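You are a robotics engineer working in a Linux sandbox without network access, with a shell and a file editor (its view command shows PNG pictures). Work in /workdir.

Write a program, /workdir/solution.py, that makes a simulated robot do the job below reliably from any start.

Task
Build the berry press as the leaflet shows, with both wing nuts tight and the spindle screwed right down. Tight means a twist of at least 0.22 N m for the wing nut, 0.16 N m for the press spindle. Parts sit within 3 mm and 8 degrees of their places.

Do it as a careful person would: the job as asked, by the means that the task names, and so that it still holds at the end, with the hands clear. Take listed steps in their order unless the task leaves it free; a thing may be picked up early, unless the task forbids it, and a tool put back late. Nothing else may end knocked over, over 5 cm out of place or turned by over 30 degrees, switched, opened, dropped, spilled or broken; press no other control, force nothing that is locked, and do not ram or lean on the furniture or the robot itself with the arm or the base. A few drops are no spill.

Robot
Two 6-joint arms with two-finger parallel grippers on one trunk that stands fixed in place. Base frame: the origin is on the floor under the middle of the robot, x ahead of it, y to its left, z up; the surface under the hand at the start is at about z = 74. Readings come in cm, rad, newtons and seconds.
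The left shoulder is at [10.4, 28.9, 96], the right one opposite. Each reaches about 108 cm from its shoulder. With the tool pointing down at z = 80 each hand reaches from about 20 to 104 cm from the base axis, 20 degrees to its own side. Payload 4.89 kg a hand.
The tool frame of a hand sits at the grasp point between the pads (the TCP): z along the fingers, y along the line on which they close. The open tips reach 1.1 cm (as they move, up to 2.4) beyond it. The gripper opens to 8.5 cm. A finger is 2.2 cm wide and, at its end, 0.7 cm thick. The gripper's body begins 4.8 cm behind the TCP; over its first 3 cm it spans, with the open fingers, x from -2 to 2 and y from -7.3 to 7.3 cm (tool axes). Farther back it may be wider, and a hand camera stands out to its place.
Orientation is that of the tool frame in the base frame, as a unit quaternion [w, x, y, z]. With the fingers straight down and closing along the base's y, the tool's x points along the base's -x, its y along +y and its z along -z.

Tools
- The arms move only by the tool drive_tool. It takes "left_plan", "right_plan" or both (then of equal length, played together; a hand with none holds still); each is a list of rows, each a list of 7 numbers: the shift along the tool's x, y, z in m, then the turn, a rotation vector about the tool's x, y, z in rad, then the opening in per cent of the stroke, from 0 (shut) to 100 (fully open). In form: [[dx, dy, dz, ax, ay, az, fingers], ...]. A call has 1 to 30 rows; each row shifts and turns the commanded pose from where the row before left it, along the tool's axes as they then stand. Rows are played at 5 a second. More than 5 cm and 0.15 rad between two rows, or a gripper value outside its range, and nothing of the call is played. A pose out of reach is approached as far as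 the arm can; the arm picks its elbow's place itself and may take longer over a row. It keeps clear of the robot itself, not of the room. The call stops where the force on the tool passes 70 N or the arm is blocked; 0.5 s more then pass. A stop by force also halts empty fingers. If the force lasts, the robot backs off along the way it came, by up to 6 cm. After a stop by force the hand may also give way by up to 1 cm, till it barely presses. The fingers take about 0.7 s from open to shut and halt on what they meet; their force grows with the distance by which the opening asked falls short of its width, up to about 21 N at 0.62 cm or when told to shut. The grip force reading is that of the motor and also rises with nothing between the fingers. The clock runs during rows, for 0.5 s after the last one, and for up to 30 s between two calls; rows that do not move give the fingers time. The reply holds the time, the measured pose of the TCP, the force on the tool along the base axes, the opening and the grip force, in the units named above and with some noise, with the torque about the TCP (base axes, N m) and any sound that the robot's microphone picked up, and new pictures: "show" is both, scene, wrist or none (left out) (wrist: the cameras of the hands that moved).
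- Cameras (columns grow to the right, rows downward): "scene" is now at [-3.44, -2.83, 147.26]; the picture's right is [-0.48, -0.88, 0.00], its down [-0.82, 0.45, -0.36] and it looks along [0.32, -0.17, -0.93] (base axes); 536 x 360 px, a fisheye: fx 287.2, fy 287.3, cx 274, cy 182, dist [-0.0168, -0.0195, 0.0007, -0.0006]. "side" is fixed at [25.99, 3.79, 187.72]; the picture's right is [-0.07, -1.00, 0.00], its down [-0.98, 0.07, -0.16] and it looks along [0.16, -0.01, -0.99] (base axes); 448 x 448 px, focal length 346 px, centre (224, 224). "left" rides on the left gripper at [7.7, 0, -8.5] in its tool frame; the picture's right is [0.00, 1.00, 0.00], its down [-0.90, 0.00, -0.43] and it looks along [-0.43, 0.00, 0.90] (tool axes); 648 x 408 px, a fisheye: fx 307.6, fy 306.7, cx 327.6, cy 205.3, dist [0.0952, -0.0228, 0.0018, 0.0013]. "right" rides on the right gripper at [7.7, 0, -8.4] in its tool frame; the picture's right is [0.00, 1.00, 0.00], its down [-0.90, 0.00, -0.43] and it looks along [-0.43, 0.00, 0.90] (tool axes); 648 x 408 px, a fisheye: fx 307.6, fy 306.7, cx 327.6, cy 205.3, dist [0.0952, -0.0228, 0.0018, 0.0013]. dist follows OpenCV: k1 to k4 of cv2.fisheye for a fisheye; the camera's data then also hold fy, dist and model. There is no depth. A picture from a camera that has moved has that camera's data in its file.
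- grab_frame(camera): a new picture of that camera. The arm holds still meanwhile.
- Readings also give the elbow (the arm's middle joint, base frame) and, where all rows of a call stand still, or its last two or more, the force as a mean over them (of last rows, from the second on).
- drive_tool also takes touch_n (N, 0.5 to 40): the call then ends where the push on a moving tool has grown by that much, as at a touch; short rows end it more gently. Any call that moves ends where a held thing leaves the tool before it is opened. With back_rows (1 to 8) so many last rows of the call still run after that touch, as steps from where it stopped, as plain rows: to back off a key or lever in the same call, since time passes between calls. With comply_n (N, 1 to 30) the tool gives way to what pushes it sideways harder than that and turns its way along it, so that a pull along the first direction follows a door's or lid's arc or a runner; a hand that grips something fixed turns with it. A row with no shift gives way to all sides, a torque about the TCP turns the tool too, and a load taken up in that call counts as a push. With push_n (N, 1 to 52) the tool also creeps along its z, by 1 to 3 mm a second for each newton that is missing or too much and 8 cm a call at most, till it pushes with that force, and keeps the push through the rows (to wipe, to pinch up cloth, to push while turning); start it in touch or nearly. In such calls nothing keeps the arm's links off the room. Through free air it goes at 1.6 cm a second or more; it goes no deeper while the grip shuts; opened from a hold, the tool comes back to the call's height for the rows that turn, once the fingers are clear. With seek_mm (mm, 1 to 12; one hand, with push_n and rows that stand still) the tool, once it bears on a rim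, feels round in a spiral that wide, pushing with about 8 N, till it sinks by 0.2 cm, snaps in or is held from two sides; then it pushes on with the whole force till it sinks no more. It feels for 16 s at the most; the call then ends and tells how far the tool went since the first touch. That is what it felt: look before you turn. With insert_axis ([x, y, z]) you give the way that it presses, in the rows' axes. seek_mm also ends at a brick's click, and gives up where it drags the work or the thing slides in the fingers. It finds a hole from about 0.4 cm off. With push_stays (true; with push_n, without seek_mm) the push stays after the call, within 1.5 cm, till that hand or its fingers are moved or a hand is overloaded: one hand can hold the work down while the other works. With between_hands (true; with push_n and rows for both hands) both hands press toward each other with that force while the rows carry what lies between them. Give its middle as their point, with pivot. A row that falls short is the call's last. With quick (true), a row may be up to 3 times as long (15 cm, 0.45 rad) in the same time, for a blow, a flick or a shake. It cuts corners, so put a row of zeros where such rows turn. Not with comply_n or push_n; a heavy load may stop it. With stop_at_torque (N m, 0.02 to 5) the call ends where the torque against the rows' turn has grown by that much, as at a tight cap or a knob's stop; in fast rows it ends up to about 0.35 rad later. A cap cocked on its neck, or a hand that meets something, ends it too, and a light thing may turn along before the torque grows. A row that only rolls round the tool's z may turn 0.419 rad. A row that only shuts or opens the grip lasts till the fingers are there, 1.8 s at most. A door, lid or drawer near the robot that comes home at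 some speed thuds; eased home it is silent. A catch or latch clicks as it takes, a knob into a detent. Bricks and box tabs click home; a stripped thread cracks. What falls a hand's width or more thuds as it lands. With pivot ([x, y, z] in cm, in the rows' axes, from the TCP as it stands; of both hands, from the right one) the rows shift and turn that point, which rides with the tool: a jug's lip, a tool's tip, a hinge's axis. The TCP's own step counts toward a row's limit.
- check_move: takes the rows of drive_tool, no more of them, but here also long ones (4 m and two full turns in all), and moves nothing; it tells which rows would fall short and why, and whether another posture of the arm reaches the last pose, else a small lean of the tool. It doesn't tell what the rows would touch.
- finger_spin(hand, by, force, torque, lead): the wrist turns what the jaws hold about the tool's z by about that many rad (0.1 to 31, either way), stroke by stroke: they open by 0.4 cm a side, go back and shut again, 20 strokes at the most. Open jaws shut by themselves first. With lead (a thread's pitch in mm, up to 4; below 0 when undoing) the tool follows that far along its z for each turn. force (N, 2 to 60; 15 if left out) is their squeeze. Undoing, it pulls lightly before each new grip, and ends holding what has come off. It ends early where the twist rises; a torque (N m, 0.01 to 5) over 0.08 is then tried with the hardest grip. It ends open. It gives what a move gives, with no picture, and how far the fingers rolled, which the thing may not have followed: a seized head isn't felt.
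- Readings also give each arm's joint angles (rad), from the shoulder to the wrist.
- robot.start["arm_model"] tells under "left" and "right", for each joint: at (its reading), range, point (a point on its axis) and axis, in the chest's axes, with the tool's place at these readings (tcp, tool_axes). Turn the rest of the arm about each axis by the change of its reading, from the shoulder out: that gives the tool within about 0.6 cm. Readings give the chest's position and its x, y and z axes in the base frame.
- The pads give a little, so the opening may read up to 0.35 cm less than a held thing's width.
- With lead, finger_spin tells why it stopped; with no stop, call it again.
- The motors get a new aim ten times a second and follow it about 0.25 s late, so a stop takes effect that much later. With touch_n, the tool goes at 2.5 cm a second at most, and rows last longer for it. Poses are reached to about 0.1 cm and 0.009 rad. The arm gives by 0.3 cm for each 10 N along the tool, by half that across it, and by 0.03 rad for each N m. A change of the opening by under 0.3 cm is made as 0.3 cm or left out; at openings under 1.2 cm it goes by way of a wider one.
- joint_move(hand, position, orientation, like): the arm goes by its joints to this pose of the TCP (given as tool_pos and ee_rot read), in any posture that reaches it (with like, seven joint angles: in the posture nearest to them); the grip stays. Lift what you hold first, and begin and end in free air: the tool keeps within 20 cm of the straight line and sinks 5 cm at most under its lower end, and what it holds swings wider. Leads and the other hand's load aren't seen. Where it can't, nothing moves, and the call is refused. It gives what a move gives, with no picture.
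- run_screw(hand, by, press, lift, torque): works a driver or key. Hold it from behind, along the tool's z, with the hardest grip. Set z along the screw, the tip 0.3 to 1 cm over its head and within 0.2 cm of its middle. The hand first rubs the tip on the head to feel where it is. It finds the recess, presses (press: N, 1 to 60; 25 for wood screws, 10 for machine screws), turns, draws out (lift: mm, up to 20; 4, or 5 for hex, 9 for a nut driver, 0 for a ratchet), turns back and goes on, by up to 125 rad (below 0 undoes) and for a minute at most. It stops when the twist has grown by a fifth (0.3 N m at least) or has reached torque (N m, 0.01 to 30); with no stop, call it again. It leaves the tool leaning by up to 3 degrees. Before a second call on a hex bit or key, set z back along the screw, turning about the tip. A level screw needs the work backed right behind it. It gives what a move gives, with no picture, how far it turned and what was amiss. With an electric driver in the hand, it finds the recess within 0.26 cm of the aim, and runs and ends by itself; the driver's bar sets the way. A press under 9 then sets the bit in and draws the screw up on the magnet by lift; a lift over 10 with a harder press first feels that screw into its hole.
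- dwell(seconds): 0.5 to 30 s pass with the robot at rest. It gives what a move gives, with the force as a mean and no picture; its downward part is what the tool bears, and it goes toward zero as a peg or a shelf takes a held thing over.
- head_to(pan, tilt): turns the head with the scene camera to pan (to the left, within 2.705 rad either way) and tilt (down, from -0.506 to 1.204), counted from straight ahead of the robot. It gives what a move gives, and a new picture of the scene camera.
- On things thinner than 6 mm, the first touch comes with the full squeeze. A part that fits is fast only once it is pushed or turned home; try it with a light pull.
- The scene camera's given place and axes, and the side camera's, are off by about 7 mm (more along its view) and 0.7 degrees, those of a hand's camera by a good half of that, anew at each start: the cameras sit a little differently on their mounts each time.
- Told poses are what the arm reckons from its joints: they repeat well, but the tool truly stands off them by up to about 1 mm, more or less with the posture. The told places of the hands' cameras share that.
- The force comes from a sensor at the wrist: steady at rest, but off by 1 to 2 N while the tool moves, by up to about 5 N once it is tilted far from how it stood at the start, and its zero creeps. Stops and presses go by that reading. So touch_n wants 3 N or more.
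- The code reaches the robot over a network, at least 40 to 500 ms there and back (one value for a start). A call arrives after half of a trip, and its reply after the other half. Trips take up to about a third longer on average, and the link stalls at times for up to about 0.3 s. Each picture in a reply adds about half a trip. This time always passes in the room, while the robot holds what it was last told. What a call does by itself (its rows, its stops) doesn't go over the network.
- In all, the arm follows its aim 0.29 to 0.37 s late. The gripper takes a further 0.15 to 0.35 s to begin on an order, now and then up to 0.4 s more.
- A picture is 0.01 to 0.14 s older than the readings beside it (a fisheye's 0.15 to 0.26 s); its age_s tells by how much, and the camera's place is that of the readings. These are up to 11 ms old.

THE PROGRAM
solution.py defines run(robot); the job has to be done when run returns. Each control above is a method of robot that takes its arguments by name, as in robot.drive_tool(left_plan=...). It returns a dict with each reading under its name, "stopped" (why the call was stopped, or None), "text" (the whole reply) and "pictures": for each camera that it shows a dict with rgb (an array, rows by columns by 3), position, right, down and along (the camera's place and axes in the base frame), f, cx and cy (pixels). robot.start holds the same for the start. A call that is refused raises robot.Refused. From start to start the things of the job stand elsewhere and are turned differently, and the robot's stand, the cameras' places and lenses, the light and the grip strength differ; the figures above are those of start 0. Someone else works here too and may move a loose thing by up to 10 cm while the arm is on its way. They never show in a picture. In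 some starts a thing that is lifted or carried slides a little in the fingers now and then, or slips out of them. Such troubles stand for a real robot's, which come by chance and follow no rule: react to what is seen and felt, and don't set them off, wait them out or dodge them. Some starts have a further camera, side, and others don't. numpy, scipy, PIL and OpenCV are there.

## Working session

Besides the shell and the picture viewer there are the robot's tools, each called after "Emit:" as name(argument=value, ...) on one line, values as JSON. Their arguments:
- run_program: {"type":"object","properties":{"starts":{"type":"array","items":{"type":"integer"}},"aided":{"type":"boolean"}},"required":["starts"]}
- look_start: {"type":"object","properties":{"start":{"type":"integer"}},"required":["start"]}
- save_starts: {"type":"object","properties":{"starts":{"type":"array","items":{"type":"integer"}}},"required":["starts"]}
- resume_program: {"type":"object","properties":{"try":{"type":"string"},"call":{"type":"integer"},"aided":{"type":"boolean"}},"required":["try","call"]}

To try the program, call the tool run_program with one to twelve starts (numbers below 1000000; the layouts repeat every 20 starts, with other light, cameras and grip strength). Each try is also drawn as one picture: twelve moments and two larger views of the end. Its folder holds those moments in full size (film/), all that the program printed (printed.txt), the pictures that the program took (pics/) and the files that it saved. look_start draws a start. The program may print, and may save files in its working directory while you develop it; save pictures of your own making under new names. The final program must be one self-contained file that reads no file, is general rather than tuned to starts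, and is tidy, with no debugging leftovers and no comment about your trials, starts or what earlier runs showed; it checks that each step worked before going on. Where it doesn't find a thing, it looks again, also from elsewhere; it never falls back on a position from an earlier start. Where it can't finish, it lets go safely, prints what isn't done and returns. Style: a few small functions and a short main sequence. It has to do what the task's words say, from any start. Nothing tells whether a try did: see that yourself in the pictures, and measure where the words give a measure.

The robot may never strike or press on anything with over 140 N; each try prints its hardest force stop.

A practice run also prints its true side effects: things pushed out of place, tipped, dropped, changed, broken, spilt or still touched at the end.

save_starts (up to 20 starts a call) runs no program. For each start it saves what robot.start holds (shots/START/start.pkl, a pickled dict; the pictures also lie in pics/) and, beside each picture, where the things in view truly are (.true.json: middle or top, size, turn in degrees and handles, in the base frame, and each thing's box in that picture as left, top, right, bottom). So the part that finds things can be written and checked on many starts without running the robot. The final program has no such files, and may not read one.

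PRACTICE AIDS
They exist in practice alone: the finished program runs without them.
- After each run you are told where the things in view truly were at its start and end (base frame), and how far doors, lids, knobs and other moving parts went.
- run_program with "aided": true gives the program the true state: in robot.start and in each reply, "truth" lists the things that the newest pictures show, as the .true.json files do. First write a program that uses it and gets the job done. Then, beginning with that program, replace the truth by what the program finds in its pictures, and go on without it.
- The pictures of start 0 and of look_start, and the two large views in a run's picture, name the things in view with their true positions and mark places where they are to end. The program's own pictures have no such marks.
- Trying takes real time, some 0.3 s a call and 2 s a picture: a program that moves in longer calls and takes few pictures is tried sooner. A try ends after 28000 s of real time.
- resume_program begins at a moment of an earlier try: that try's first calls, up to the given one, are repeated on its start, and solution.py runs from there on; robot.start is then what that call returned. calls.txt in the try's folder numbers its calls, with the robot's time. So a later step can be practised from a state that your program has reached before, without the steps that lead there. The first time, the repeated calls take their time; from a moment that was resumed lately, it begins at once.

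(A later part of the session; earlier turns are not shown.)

View /workdir/dev/m_side0.png

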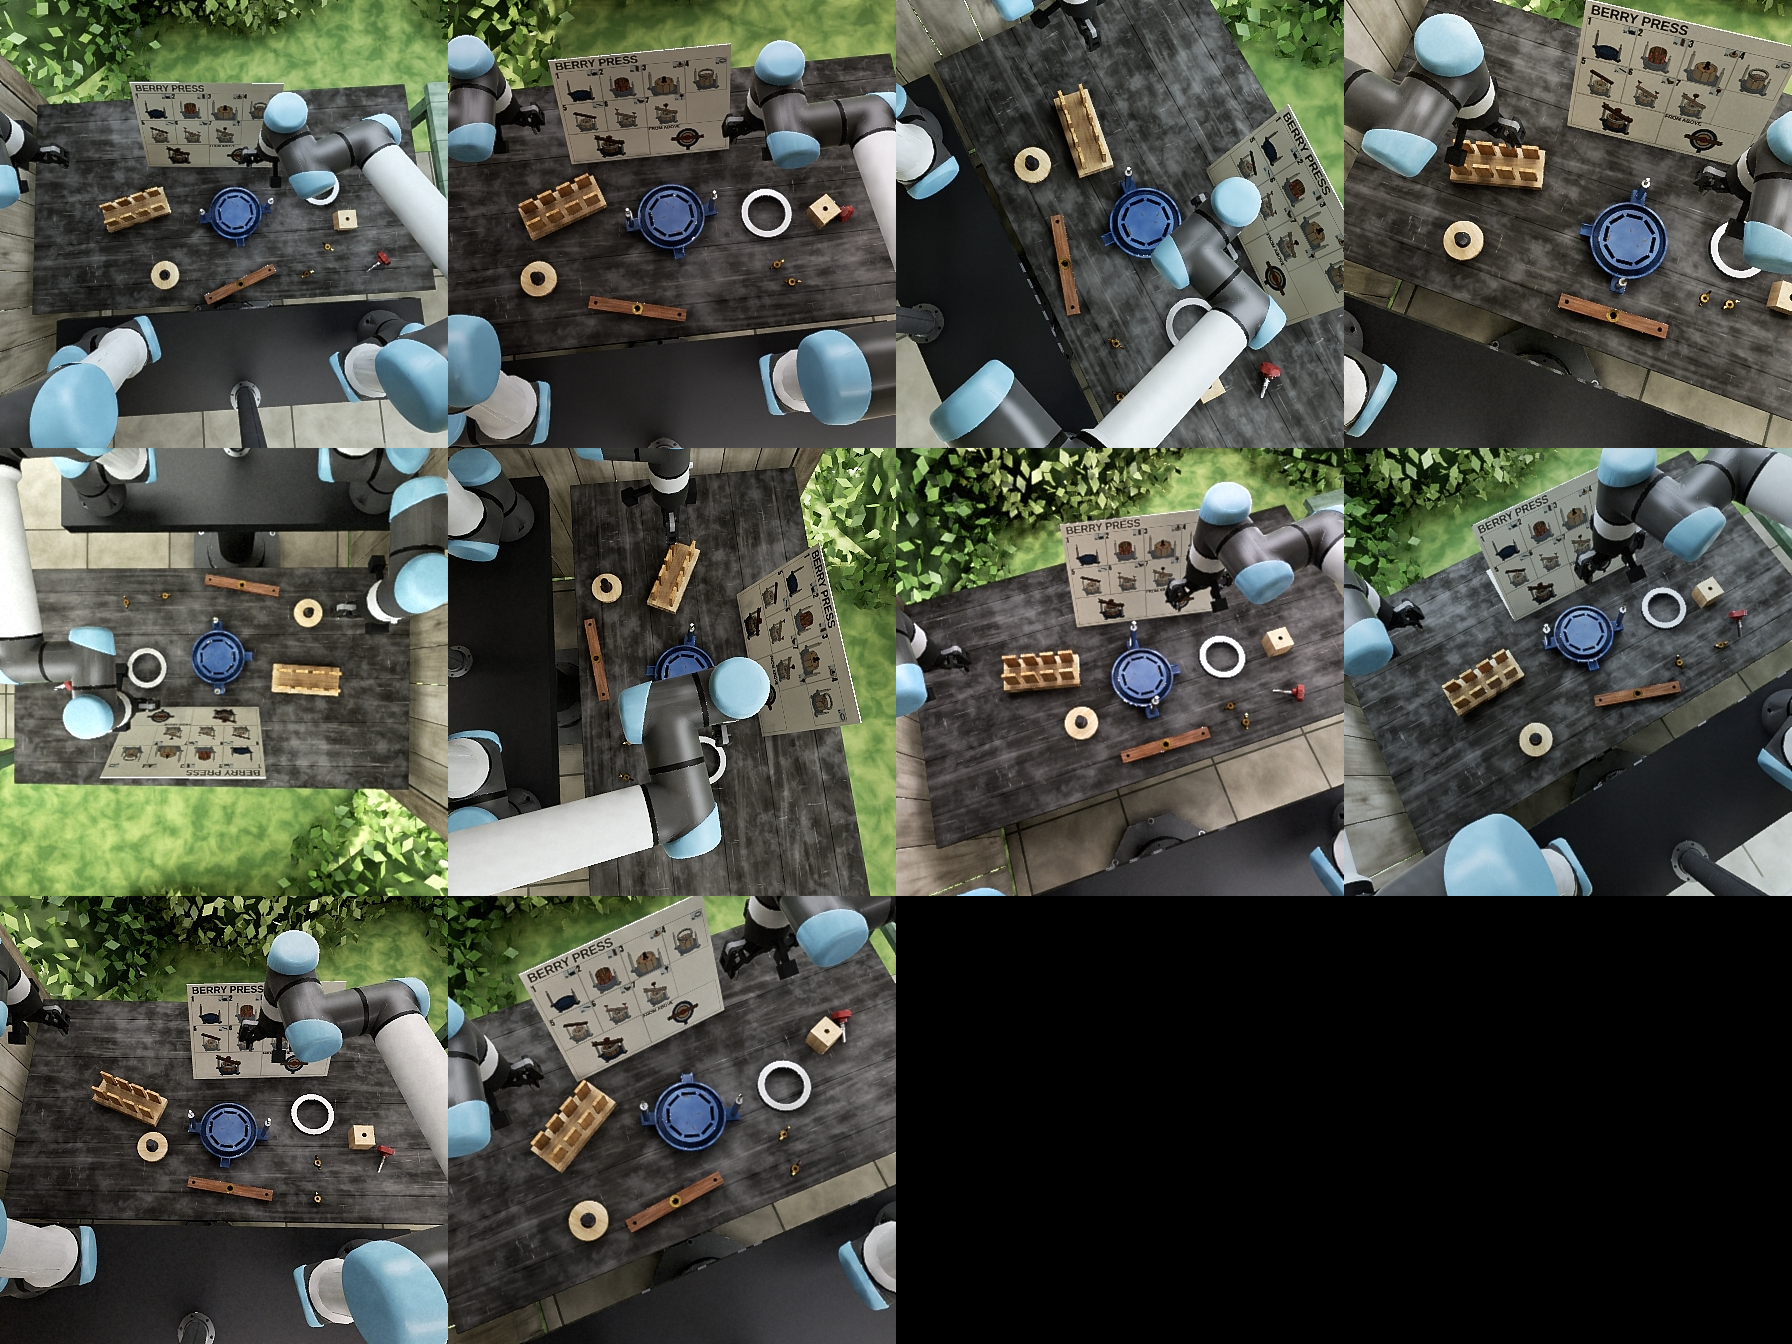

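View /workdir/dev/m_side1.png

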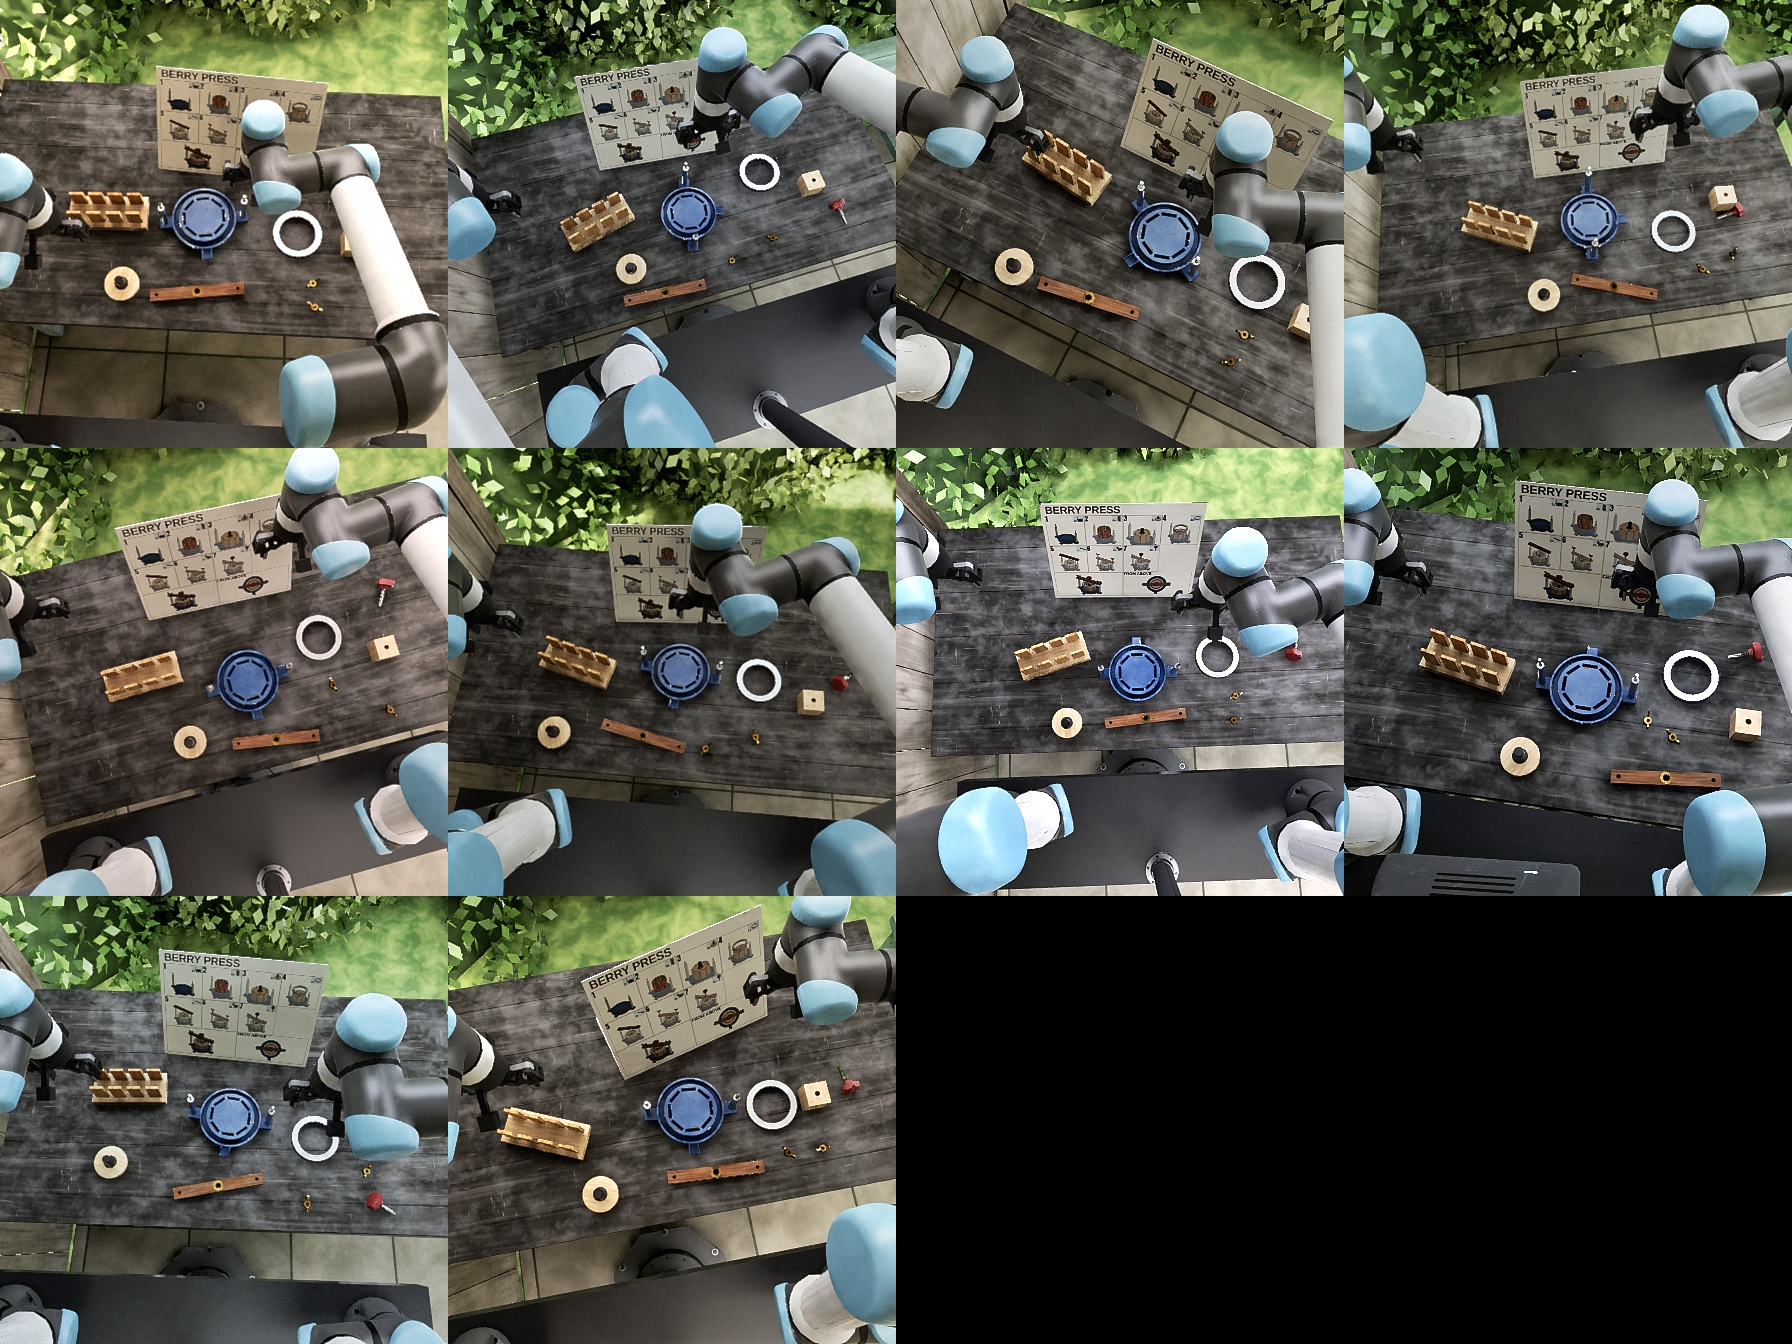

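```bash
cd /workdir; cat > dev/base.py <<'E'
import numpy as np, cv2, pickle, time
from scipy.spatial.transform import Rotation as Rot

DOWN = np.diag([-1.0, 1.0, -1.0])
def Rz(a): return Rot.from_rotvec([0, 0, a]).as_matrix()
def Ry(a): return Rot.from_rotvec([0, a, 0]).as_matrix()
def Rx(a): return Rot.from_rotvec([a, 0, 0]).as_matrix()
def down(yaw=0.0, pitch=0.0):
    """pitch > 0: fingers point away from the camera's side"""
    return Rz(yaw) @ Ry(-pitch) @ DOWN

class Arm:
    def __init__(s, robot, side):
        s.robot, s.side = robot, side
        s.take(robot.start); s.grip = min(100.0, s.width / 8.5 * 100)
    def take(s, r):
        s.r = r
        s.p = np.array(r[s.side + '_tool_pos'], float)
        w, x, y, z = r[s.side + '_ee_rot']
        s.R = Rot.from_quat([x, y, z, w]).as_matrix()
        s.f = np.array(r[s.side + '_ft_force']); s.m = np.array(r[s.side + '_moment'])
        s.width = r[s.side + '_gripper_width']
        return r
    def rows(s, p, R, p0=None, R0=None, step=4.5, turn=0.14):
        p0 = s.p if p0 is None else p0; R0 = s.R if R0 is None else R0
        rv = Rot.from_matrix(R0.T @ R).as_rotvec(); d = np.asarray(p, float) - p0
        n = int(max(1, np.ceil(np.linalg.norm(d) / step), np.ceil(np.linalg.norm(rv) / turn)))
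        out = []
        for i in range(n):
            Ri = R0 @ Rot.from_rotvec(rv * i / n).as_matrix()
            out.append([*(Ri.T @ d / n / 100), *(rv / n), s.grip])
        return out
    def play(s, rows, **kw):
        for i in range(0, len(rows), 30):
            k = dict(kw)
            if i + 30 < len(rows): k.pop('show', None)
            r = s.take(s.robot.drive_tool(**{s.side + '_plan': [[float(v) for v in x] for x in rows[i:i + 30]]}, **k))
            if r['stopped']: break
        return r
    def go(s, p, R=None, step=4.5, turn=0.14, **kw):
        return s.play(s.rows(p, s.R if R is None else R, step=step, turn=turn), **kw)
    def jaws(s, cm, **kw):
        s.grip = float(np.clip(cm / 8.5 * 100, 0, 100))
        return s.play([[0, 0, 0, 0, 0, 0, s.grip]], **kw)
    def shot(s):
        r = s.robot.grab_frame(camera=s.side)
        return r['pictures'][s.side]
    def cam_at(s, target, dist, R):
        along = R @ np.array([-0.43, 0, 0.903])
        return np.asarray(target, float) - dist * along - R @ np.array([7.7, 0, -8.45])
E
cat > dev/e1.py <<'E'
def run(robot):
    L, R = Arm(robot, 'left'), Arm(robot, 'right')
    print([ (t['name'], t['centre'], t['size'], t['yaw']) for t in robot.start['truth']])
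    print([a for a in dir(robot) if not a.startswith('_')])
    O = down(-0.07, 0.5)
    R.go([45, -5, 105])
    for t, d in [([73, 6, 87.3], 30), ([76, 16, 92], 17), ([75, -4, 92], 17), ([72, 16, 86], 17), ([71, 0, 86], 17), ([67.5, 16, 79.5], 18), ([66.5, -4, 79.5], 18)]:
        p = R.cam_at(t, d, O)
        if p[2] < 91.5: p = R.cam_at(t, d+6, down(-0.07, 0.1)); O2 = down(-0.07, 0.1)
        else: O2 = O
        p[2] = max(p[2], 92)
        r = R.go(p, O2); print(p.round(2), R.p, r['time_s']); R.shot()
    print(r['text']); print(r.keys())
    R.go([50, -5, 105], down())
    for t, d, yaw, pit in [([45.4, -1, 78], 27, 0, -0.44), ([45.4, -1, 78], 26, 0, 0), ([45.4, -1, 82], 22, 0, 0.5), ([54.2, -29.4, 75], 28, 0, 0), ([54.2, -29.4, 75], 17, 0, -0.44), ([54.2, -29.4, 75], 19, 0, 0.4),
                           ([33.9, -30, 75], 16.5, 0, -0.44), ([33.9, -30, 75], 17, -0.7, 0.3), ([27.4, -44.9, 75], 22, 0, -0.44), ([27.4, -44.9, 75], 18, 0, -0.44), ([27.4, -44.9, 75], 18, -1.5, 0.2), ([42, -37, 79], 20, 0, -0.44), ([42, -37, 79], 19, 0, 0.2)]:
        O = down(yaw, pit); p = R.cam_at(t, d, O)
        R.go([R.p[0], R.p[1], max(R.p[2], p[2], 86 if abs(R.p[1]) > 20 else 95)])
        R.go([p[0], p[1], R.p[2]], O)
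        r = R.go(p, O); print(p.round(2), R.p, r['time_s'], r['stopped']); R.shot()
    R.go([45, -40, 100], down())
    for t, d, yaw, pit in [([50, 31.6, 80], 20, 0.26, -0.44), ([50, 31.6, 80], 21, 0.26, 0.3), ([50, 31.6, 80], 21, -1.3, 0.), ([28, 23, 78], 18, 0, -0.44), ([28, 23, 78], 19, -1.5, 0.3)]:
        O = down(yaw, pit); p = L.cam_at(t, d, O)
        L.go([L.p[0], L.p[1], max(L.p[2], p[2], 90)])
        L.go([p[0], p[1], L.p[2]], O)
        r = L.go(p, O); print(p.round(2), L.p, r['time_s'], r['stopped']); L.shot()
    L.go([40, 35, 100], down())
E
cat dev/base.py dev/e1.py > solution.py
```

```text
(no output)
```

Emit:
run_program(starts=[0], aided=true)

```text
start 0: the program ran to its end; ended at 107 s after 90 calls; force stops 0; side effects: none; picture: runs/002_start0/film.png
truly, at the start (base frame, cm): press pan middle [45.4, -1.0, 81.6], turned -84.0 degrees; pressing plate middle [28.0, 23.0, 76.8], turned -179.0 degrees; oak stave middle [45.5, 38.2, 78.6], turned -75.0 degrees; oak stave middle [46.8, 33.4, 78.6], turned -75.0 degrees; oak stave middle [48.1, 28.6, 78.6], turned -75.0 degrees; oak stave middle [49.4, 23.7, 78.6], turned -75.0 degrees; oak stave middle [50.5, 39.6, 78.6], turned -75.0 degrees; oak stave middle [51.8, 34.7, 78.6], turned -75.0 degrees; oak stave middle [53.1, 29.9, 78.6], turned -75.0 degrees; oak stave middle [54.4, 25.1, 78.6], turned -75.0 degrees; steel hoop middle [54.2, -29.4, 74.9], turned -101.0 degrees; press beam middle [23.7, -1.0, 75.1], turned 112.0 degrees; wing nut middle [25.6, -22.4, 75.1], turned -66.0 degrees; wing nut middle [33.9, -30.0, 75.1], turned -133.0 degrees; press spindle middle [27.4, -44.9, 75.6], turned -175.0 degrees; press leaflet middle [73.0, 6.0, 87.3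], turned -94.0 degrees
truly, at the end (base frame, cm): press pan middle [45.4, -1.0, 81.6], turned -84.0 degrees; pressing plate middle [28.0, 23.0, 76.8], turned -179.0 degrees; oak stave middle [45.5, 38.2, 78.6], turned -75.0 degrees; oak stave middle [46.8, 33.4, 78.6], turned -75.0 degrees; oak stave middle [48.1, 28.6, 78.6], turned -75.0 degrees; oak stave middle [49.4, 23.7, 78.6], turned -75.0 degrees; oak stave middle [50.5, 39.6, 78.6], turned -75.0 degrees; oak stave middle [51.8, 34.7, 78.6], turned -75.0 degrees; oak stave middle [53.1, 29.9, 78.6], turned -75.0 degrees; oak stave middle [54.4, 25.1, 78.6], turned -75.0 degrees; steel hoop middle [54.2, -29.4, 74.9], turned -101.0 degrees; press beam middle [23.7, -1.0, 75.1], turned 112.0 degrees; wing nut middle [25.6, -22.4, 75.1], turned -66.0 degrees; wing nut middle [33.9, -30.0, 75.1], turned -133.0 degrees; press spindle middle [27.4, -44.9, 75.6], turned -175.0 degrees; spindle block middle [42.0, -36.0, 76.8], turned -90.0 degrees
1.15] 3.2
[73.04 16.21 98.24] [73.07 16.18 98.38] 5.1
[72.04 -3.79 98.24] [72.14 -3.75 98.2 ] 7.3
[69.04 16.21 92.24] [68.97 16.23 92.16] 9.4
[68.04  0.21 92.24] [67.95  0.21 92.25] 11.5
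[63.58 16.27 92.39] [63.63 16.32 92.35] 13.7
[62.58 -3.73 92.39] [62.69 -3.76 92.4 ] 15.8
time_s: 15.8
left_tool_pos: [54.5, 44.2, 109.97]
left_ee_rot: [0.0, 0.0, 1.0, 0.0]
left_ft_force: [-0.1, -0.4, 0.0]
left_moment: [0.05, -0.02, 0.01]
left_gripper_width: 8.52
left_grip_force: 0.0
left_joint angles: [-0.326, -0.054, 0.0, 1.735, 1.681, 1.571, -0.325]
left_elbow: [4.11, 40.61, 138.41]
right_tool_pos: [62.69, -3.76, 92.4]
right_ee_rot: [0.05, 0.036, 0.998, 0.001]
right_ft_force: [-0.6, 0.3, -0.7]
right_moment: [-0.03, -0.06, -0.02]
right_gripper_width: 8.52
right_grip_force: 0.0
right_joint angles: [0.412, 0.496, 0.0, 1.548, 2.135, 1.613, 0.482]
right_elbow: [24.21, -33.29, 133.4]
right joints allow a turn about the tool's z of: [2.443, -3.491]
chest position: [0.0, -0.01, 96.01]
chest axes: [[1.0, -0.0001, 0.0], [0.0001, 1.0, 0.0001], [0.0, -0.0001, 1.0]]
head pan, tilt: [-0.503, 1.201]
dict_keys(['stopped', 'text', 'time_s', 'left_tool_pos', 'left_ee_rot', 'left_ft_force', 'left_moment', 'left_gripper_width', 'left_grip_force', 'left_joint angles', 'left_elbow', 'right_tool_pos', 'right_ee_rot', 'right_ft_force', 'right_moment', 'right_gripper_width', 'right_grip_force', 'right_joint angles', 'right_elbow', "right joints allow a turn about the tool's z of", 'chest position', 'chest axes', 'head pan, tilt', 'truth', 'pictures'])
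[48.65 -1.   94.08] [48.6  -0.89 94.01] 21.8 None
[41.92 -1.   93.03] [41.96 -0.97 92.97] 25.8 None
[38.38 -1.   91.17] [38.36 -1.04 91.21] 29.9 None
[ 49.86 -29.4   91.83] [ 49.88 -29.41  91.79] 34.4 None
[ 57.49 -29.4   81.08] [ 57.5  -29.47  81.12] 38.8 None
[ 50.38 -29.4   82.84] [ 50.39 -29.32  82.85] 43.3 None
[ 37.19 -30.    80.58] [ 37.12 -29.94  80.56] 48.1 None
[ 32.63 -28.93  81.71] [ 32.6  -29.01  81.71] 53.2 None
[ 30.67 -44.9   86.08] [ 30.67 -44.86  86.07] 57.9 None
[ 30.69 -44.9   82.08] [ 30.72 -44.86  82.11] 61.3 None
[ 27.29 -43.31  82.64] [ 27.69 -43.51  85.95] 66.7 None
[ 45.28 -37.    88.08] [ 45.27 -36.98  88.14] 72.1 None
[ 39.81 -37.    87.44] [ 39.84 -37.03  87.41] 76.2 None
[53.17 32.44 89.08] [53.21 32.42 89.18] 82.6 None
[45.77 30.47 89.65] [45.72 30.42 89.7 ] 87.0 None
[49.64 32.88 90.51] [49.68 32.89 90.48] 92.5 None
[31.29 23.   85.08] [31.31 23.05 85.12] 97.9 None
[27.79 26.01 86.18] [27.74 26.01 86.24] 103.8 None
```

```bash
cd /workdir; ls runs/002_start0 runs/002_start0/pics; head -3 runs/002_start0/printed.txt; head -20 runs/002_start0/calls.txt
cat > dev/mont.py <<'E'
import sys
from PIL import Image
# usage: mont.py out cols scale rot files...
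out,cols,sc,rot=sys.argv[1],int(sys.argv[2]),float(sys.argv[3]),int(sys.argv[4])
ims=[Image.open(f).convert('RGB') for f in sys.argv[5:]]
ims=[i.rotate(rot).resize((int(i.width*sc),int(i.height*sc)),Image.LANCZOS) for i in ims]
w=max(i.width for i in ims);h=max(i.height for i in ims)
M=Image.new('RGB',(w*cols,h*((len(ims)+cols-1)//cols)))
for k,i in enumerate(ims): M.paste(i,((k%cols)*w,(k//cols)*h))
M.save(out)
E
F=($(ls runs/002_start0/pics/*.png | grep -v 000_)); python3 dev/mont.py dev/a.png 2 1.5 180 ${F[@]:0:6}
```

```text
runs/002_start0:
calls.txt
film
film.png
pics
printed.txt
solution.py

runs/002_start0/pics:
000_left.json
000_left.png
000_right.json
000_right.png
000_scene.json
000_scene.png
000_side.json
000_side.png
003_right.json
003_right.png
006_right.json
006_right.png
008_right.json
008_right.png
010_right.json
010_right.png
013_right.json
013_right.png
015_right.json
015_right.png
017_right.json
017_right.png
023_right.json
023_right.png
028_right.json
028_right.png
033_right.json
033_right.png
038_right.json
038_right.png
042_right.json
042_right.png
047_right.json
047_right.png
052_right.json
052_right.png
057_right.json
057_right.png
062_right.json
062_right.png
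066_right.json
066_right.png
071_right.json
071_right.png
076_right.json
076_right.png
081_right.json
081_right.png
087_left.json
087_left.png
091_left.json
091_left.png
096_left.json
096_left.png
101_left.json
101_left.png
106_left.json
106_left.png
[('press pan', [45.4, -1.0, 81.6], [23.6, 19.5, 15.2], -84.0), ('pressing plate', [28.0, 23.0, 76.8], [8.8, 8.8, 5.6], -179.0), ('oak stave', [45.5, 38.2, 78.6], [3.6, 0.8, 8.0], -75.0), ('oak stave', [46.8, 33.4, 78.6], [3.6, 0.8, 8.0], -75.0), ('oak stave', [48.1, 28.6, 78.6], [3.6, 0.8, 8.0], -75.0), ('oak stave', [49.4, 23.7, 78.6], [3.6, 0.8, 8.0], -75.0), ('oak stave', [50.5, 39.6, 78.6], [3.6, 0.8, 8.0], -75.0), ('oak stave', [51.8, 34.7, 78.6], [3.6, 0.8, 8.0], -75.0), ('oak stave', [53.1, 29.9, 78.6], [3.6, 0.8, 8.0], -75.0), ('oak stave', [54.4, 25.1, 78.6], [3.6, 0.8, 8.0], -75.0), ('steel hoop', [54.2, -29.4, 74.9], [13.0, 13.0, 1.8], -101.0), ('press beam', [23.7, -1.0, 75.1], [24.0, 3.0, 2.2], 112.0), ('wing nut', [25.6, -22.4, 75.1], [4.4, 1.9, 2.2], -66.0), ('wing nut', [33.9, -30.0, 75.1], [4.4, 1.9, 2.2], -133.0), ('press spindle', [27.4, -44.9, 75.6], [4.8, 4.8, 7.7], -175.0), ('press leaflet', [73.0, 6.0, 87.3], [42.0, 19.3, 26.5], -94.0)]
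['Refused', 'start']
[ 59.53   6.94 101.17] [ 59.52   6.95 101.15] 3.2
1 1.4 s drive_tool
2 3.2 s drive_tool
3 3.4 s grab_frame
4 5.1 s drive_tool
5 5.3 s grab_frame
6 7.3 s drive_tool
7 7.5 s grab_frame
8 9.4 s drive_tool
9 9.6 s grab_frame
10 11.5 s drive_tool
11 11.7 s grab_frame
12 13.7 s drive_tool
13 13.9 s grab_frame
14 15.8 s drive_tool
15 16.0 s grab_frame
16 17.7 s drive_tool
17 18.8 s drive_tool
18 20.4 s drive_tool
19 21.8 s drive_tool
20 22.0 s grab_frame
```

View /workdir/dev/a.png

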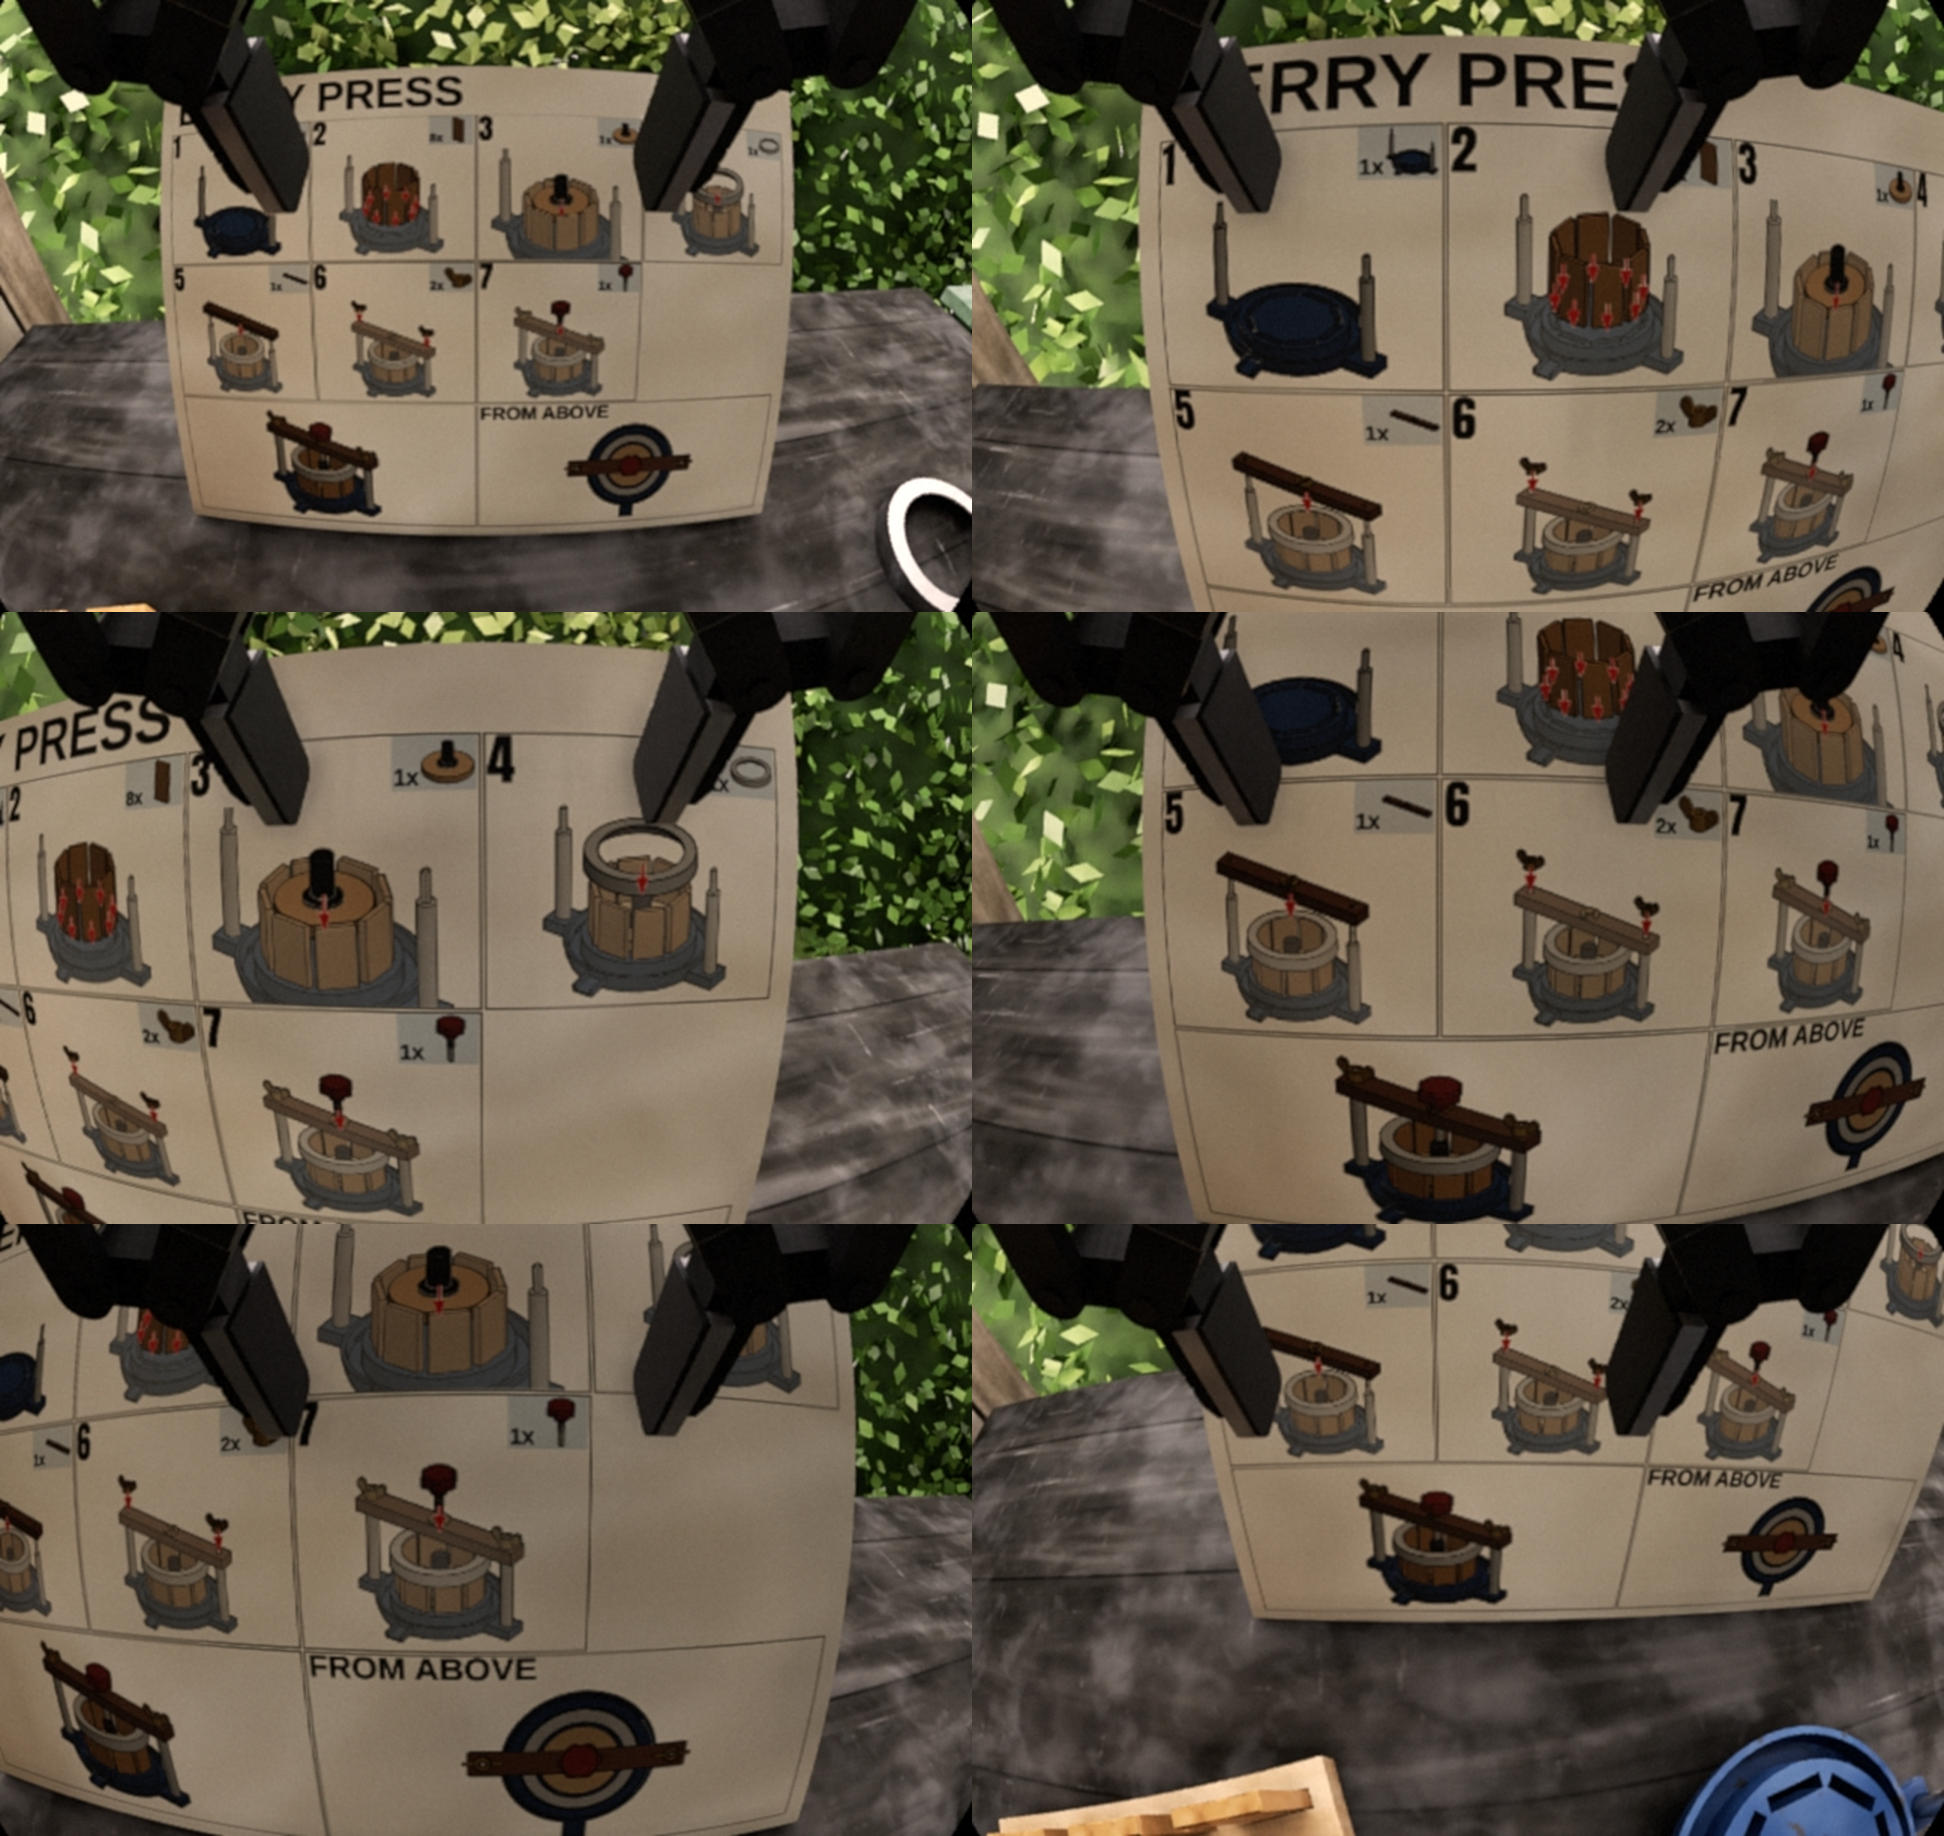

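```bash
cd /workdir; F=($(ls runs/002_start0/pics/*.png | grep -v 000_)); python3 dev/mont.py dev/a.png 2 1.5 180 ${F[@]:7:6};  python3 dev/mont.py dev/b.png 3 1 180 ${F[@]:13:12}
```

```text
(no output)
```

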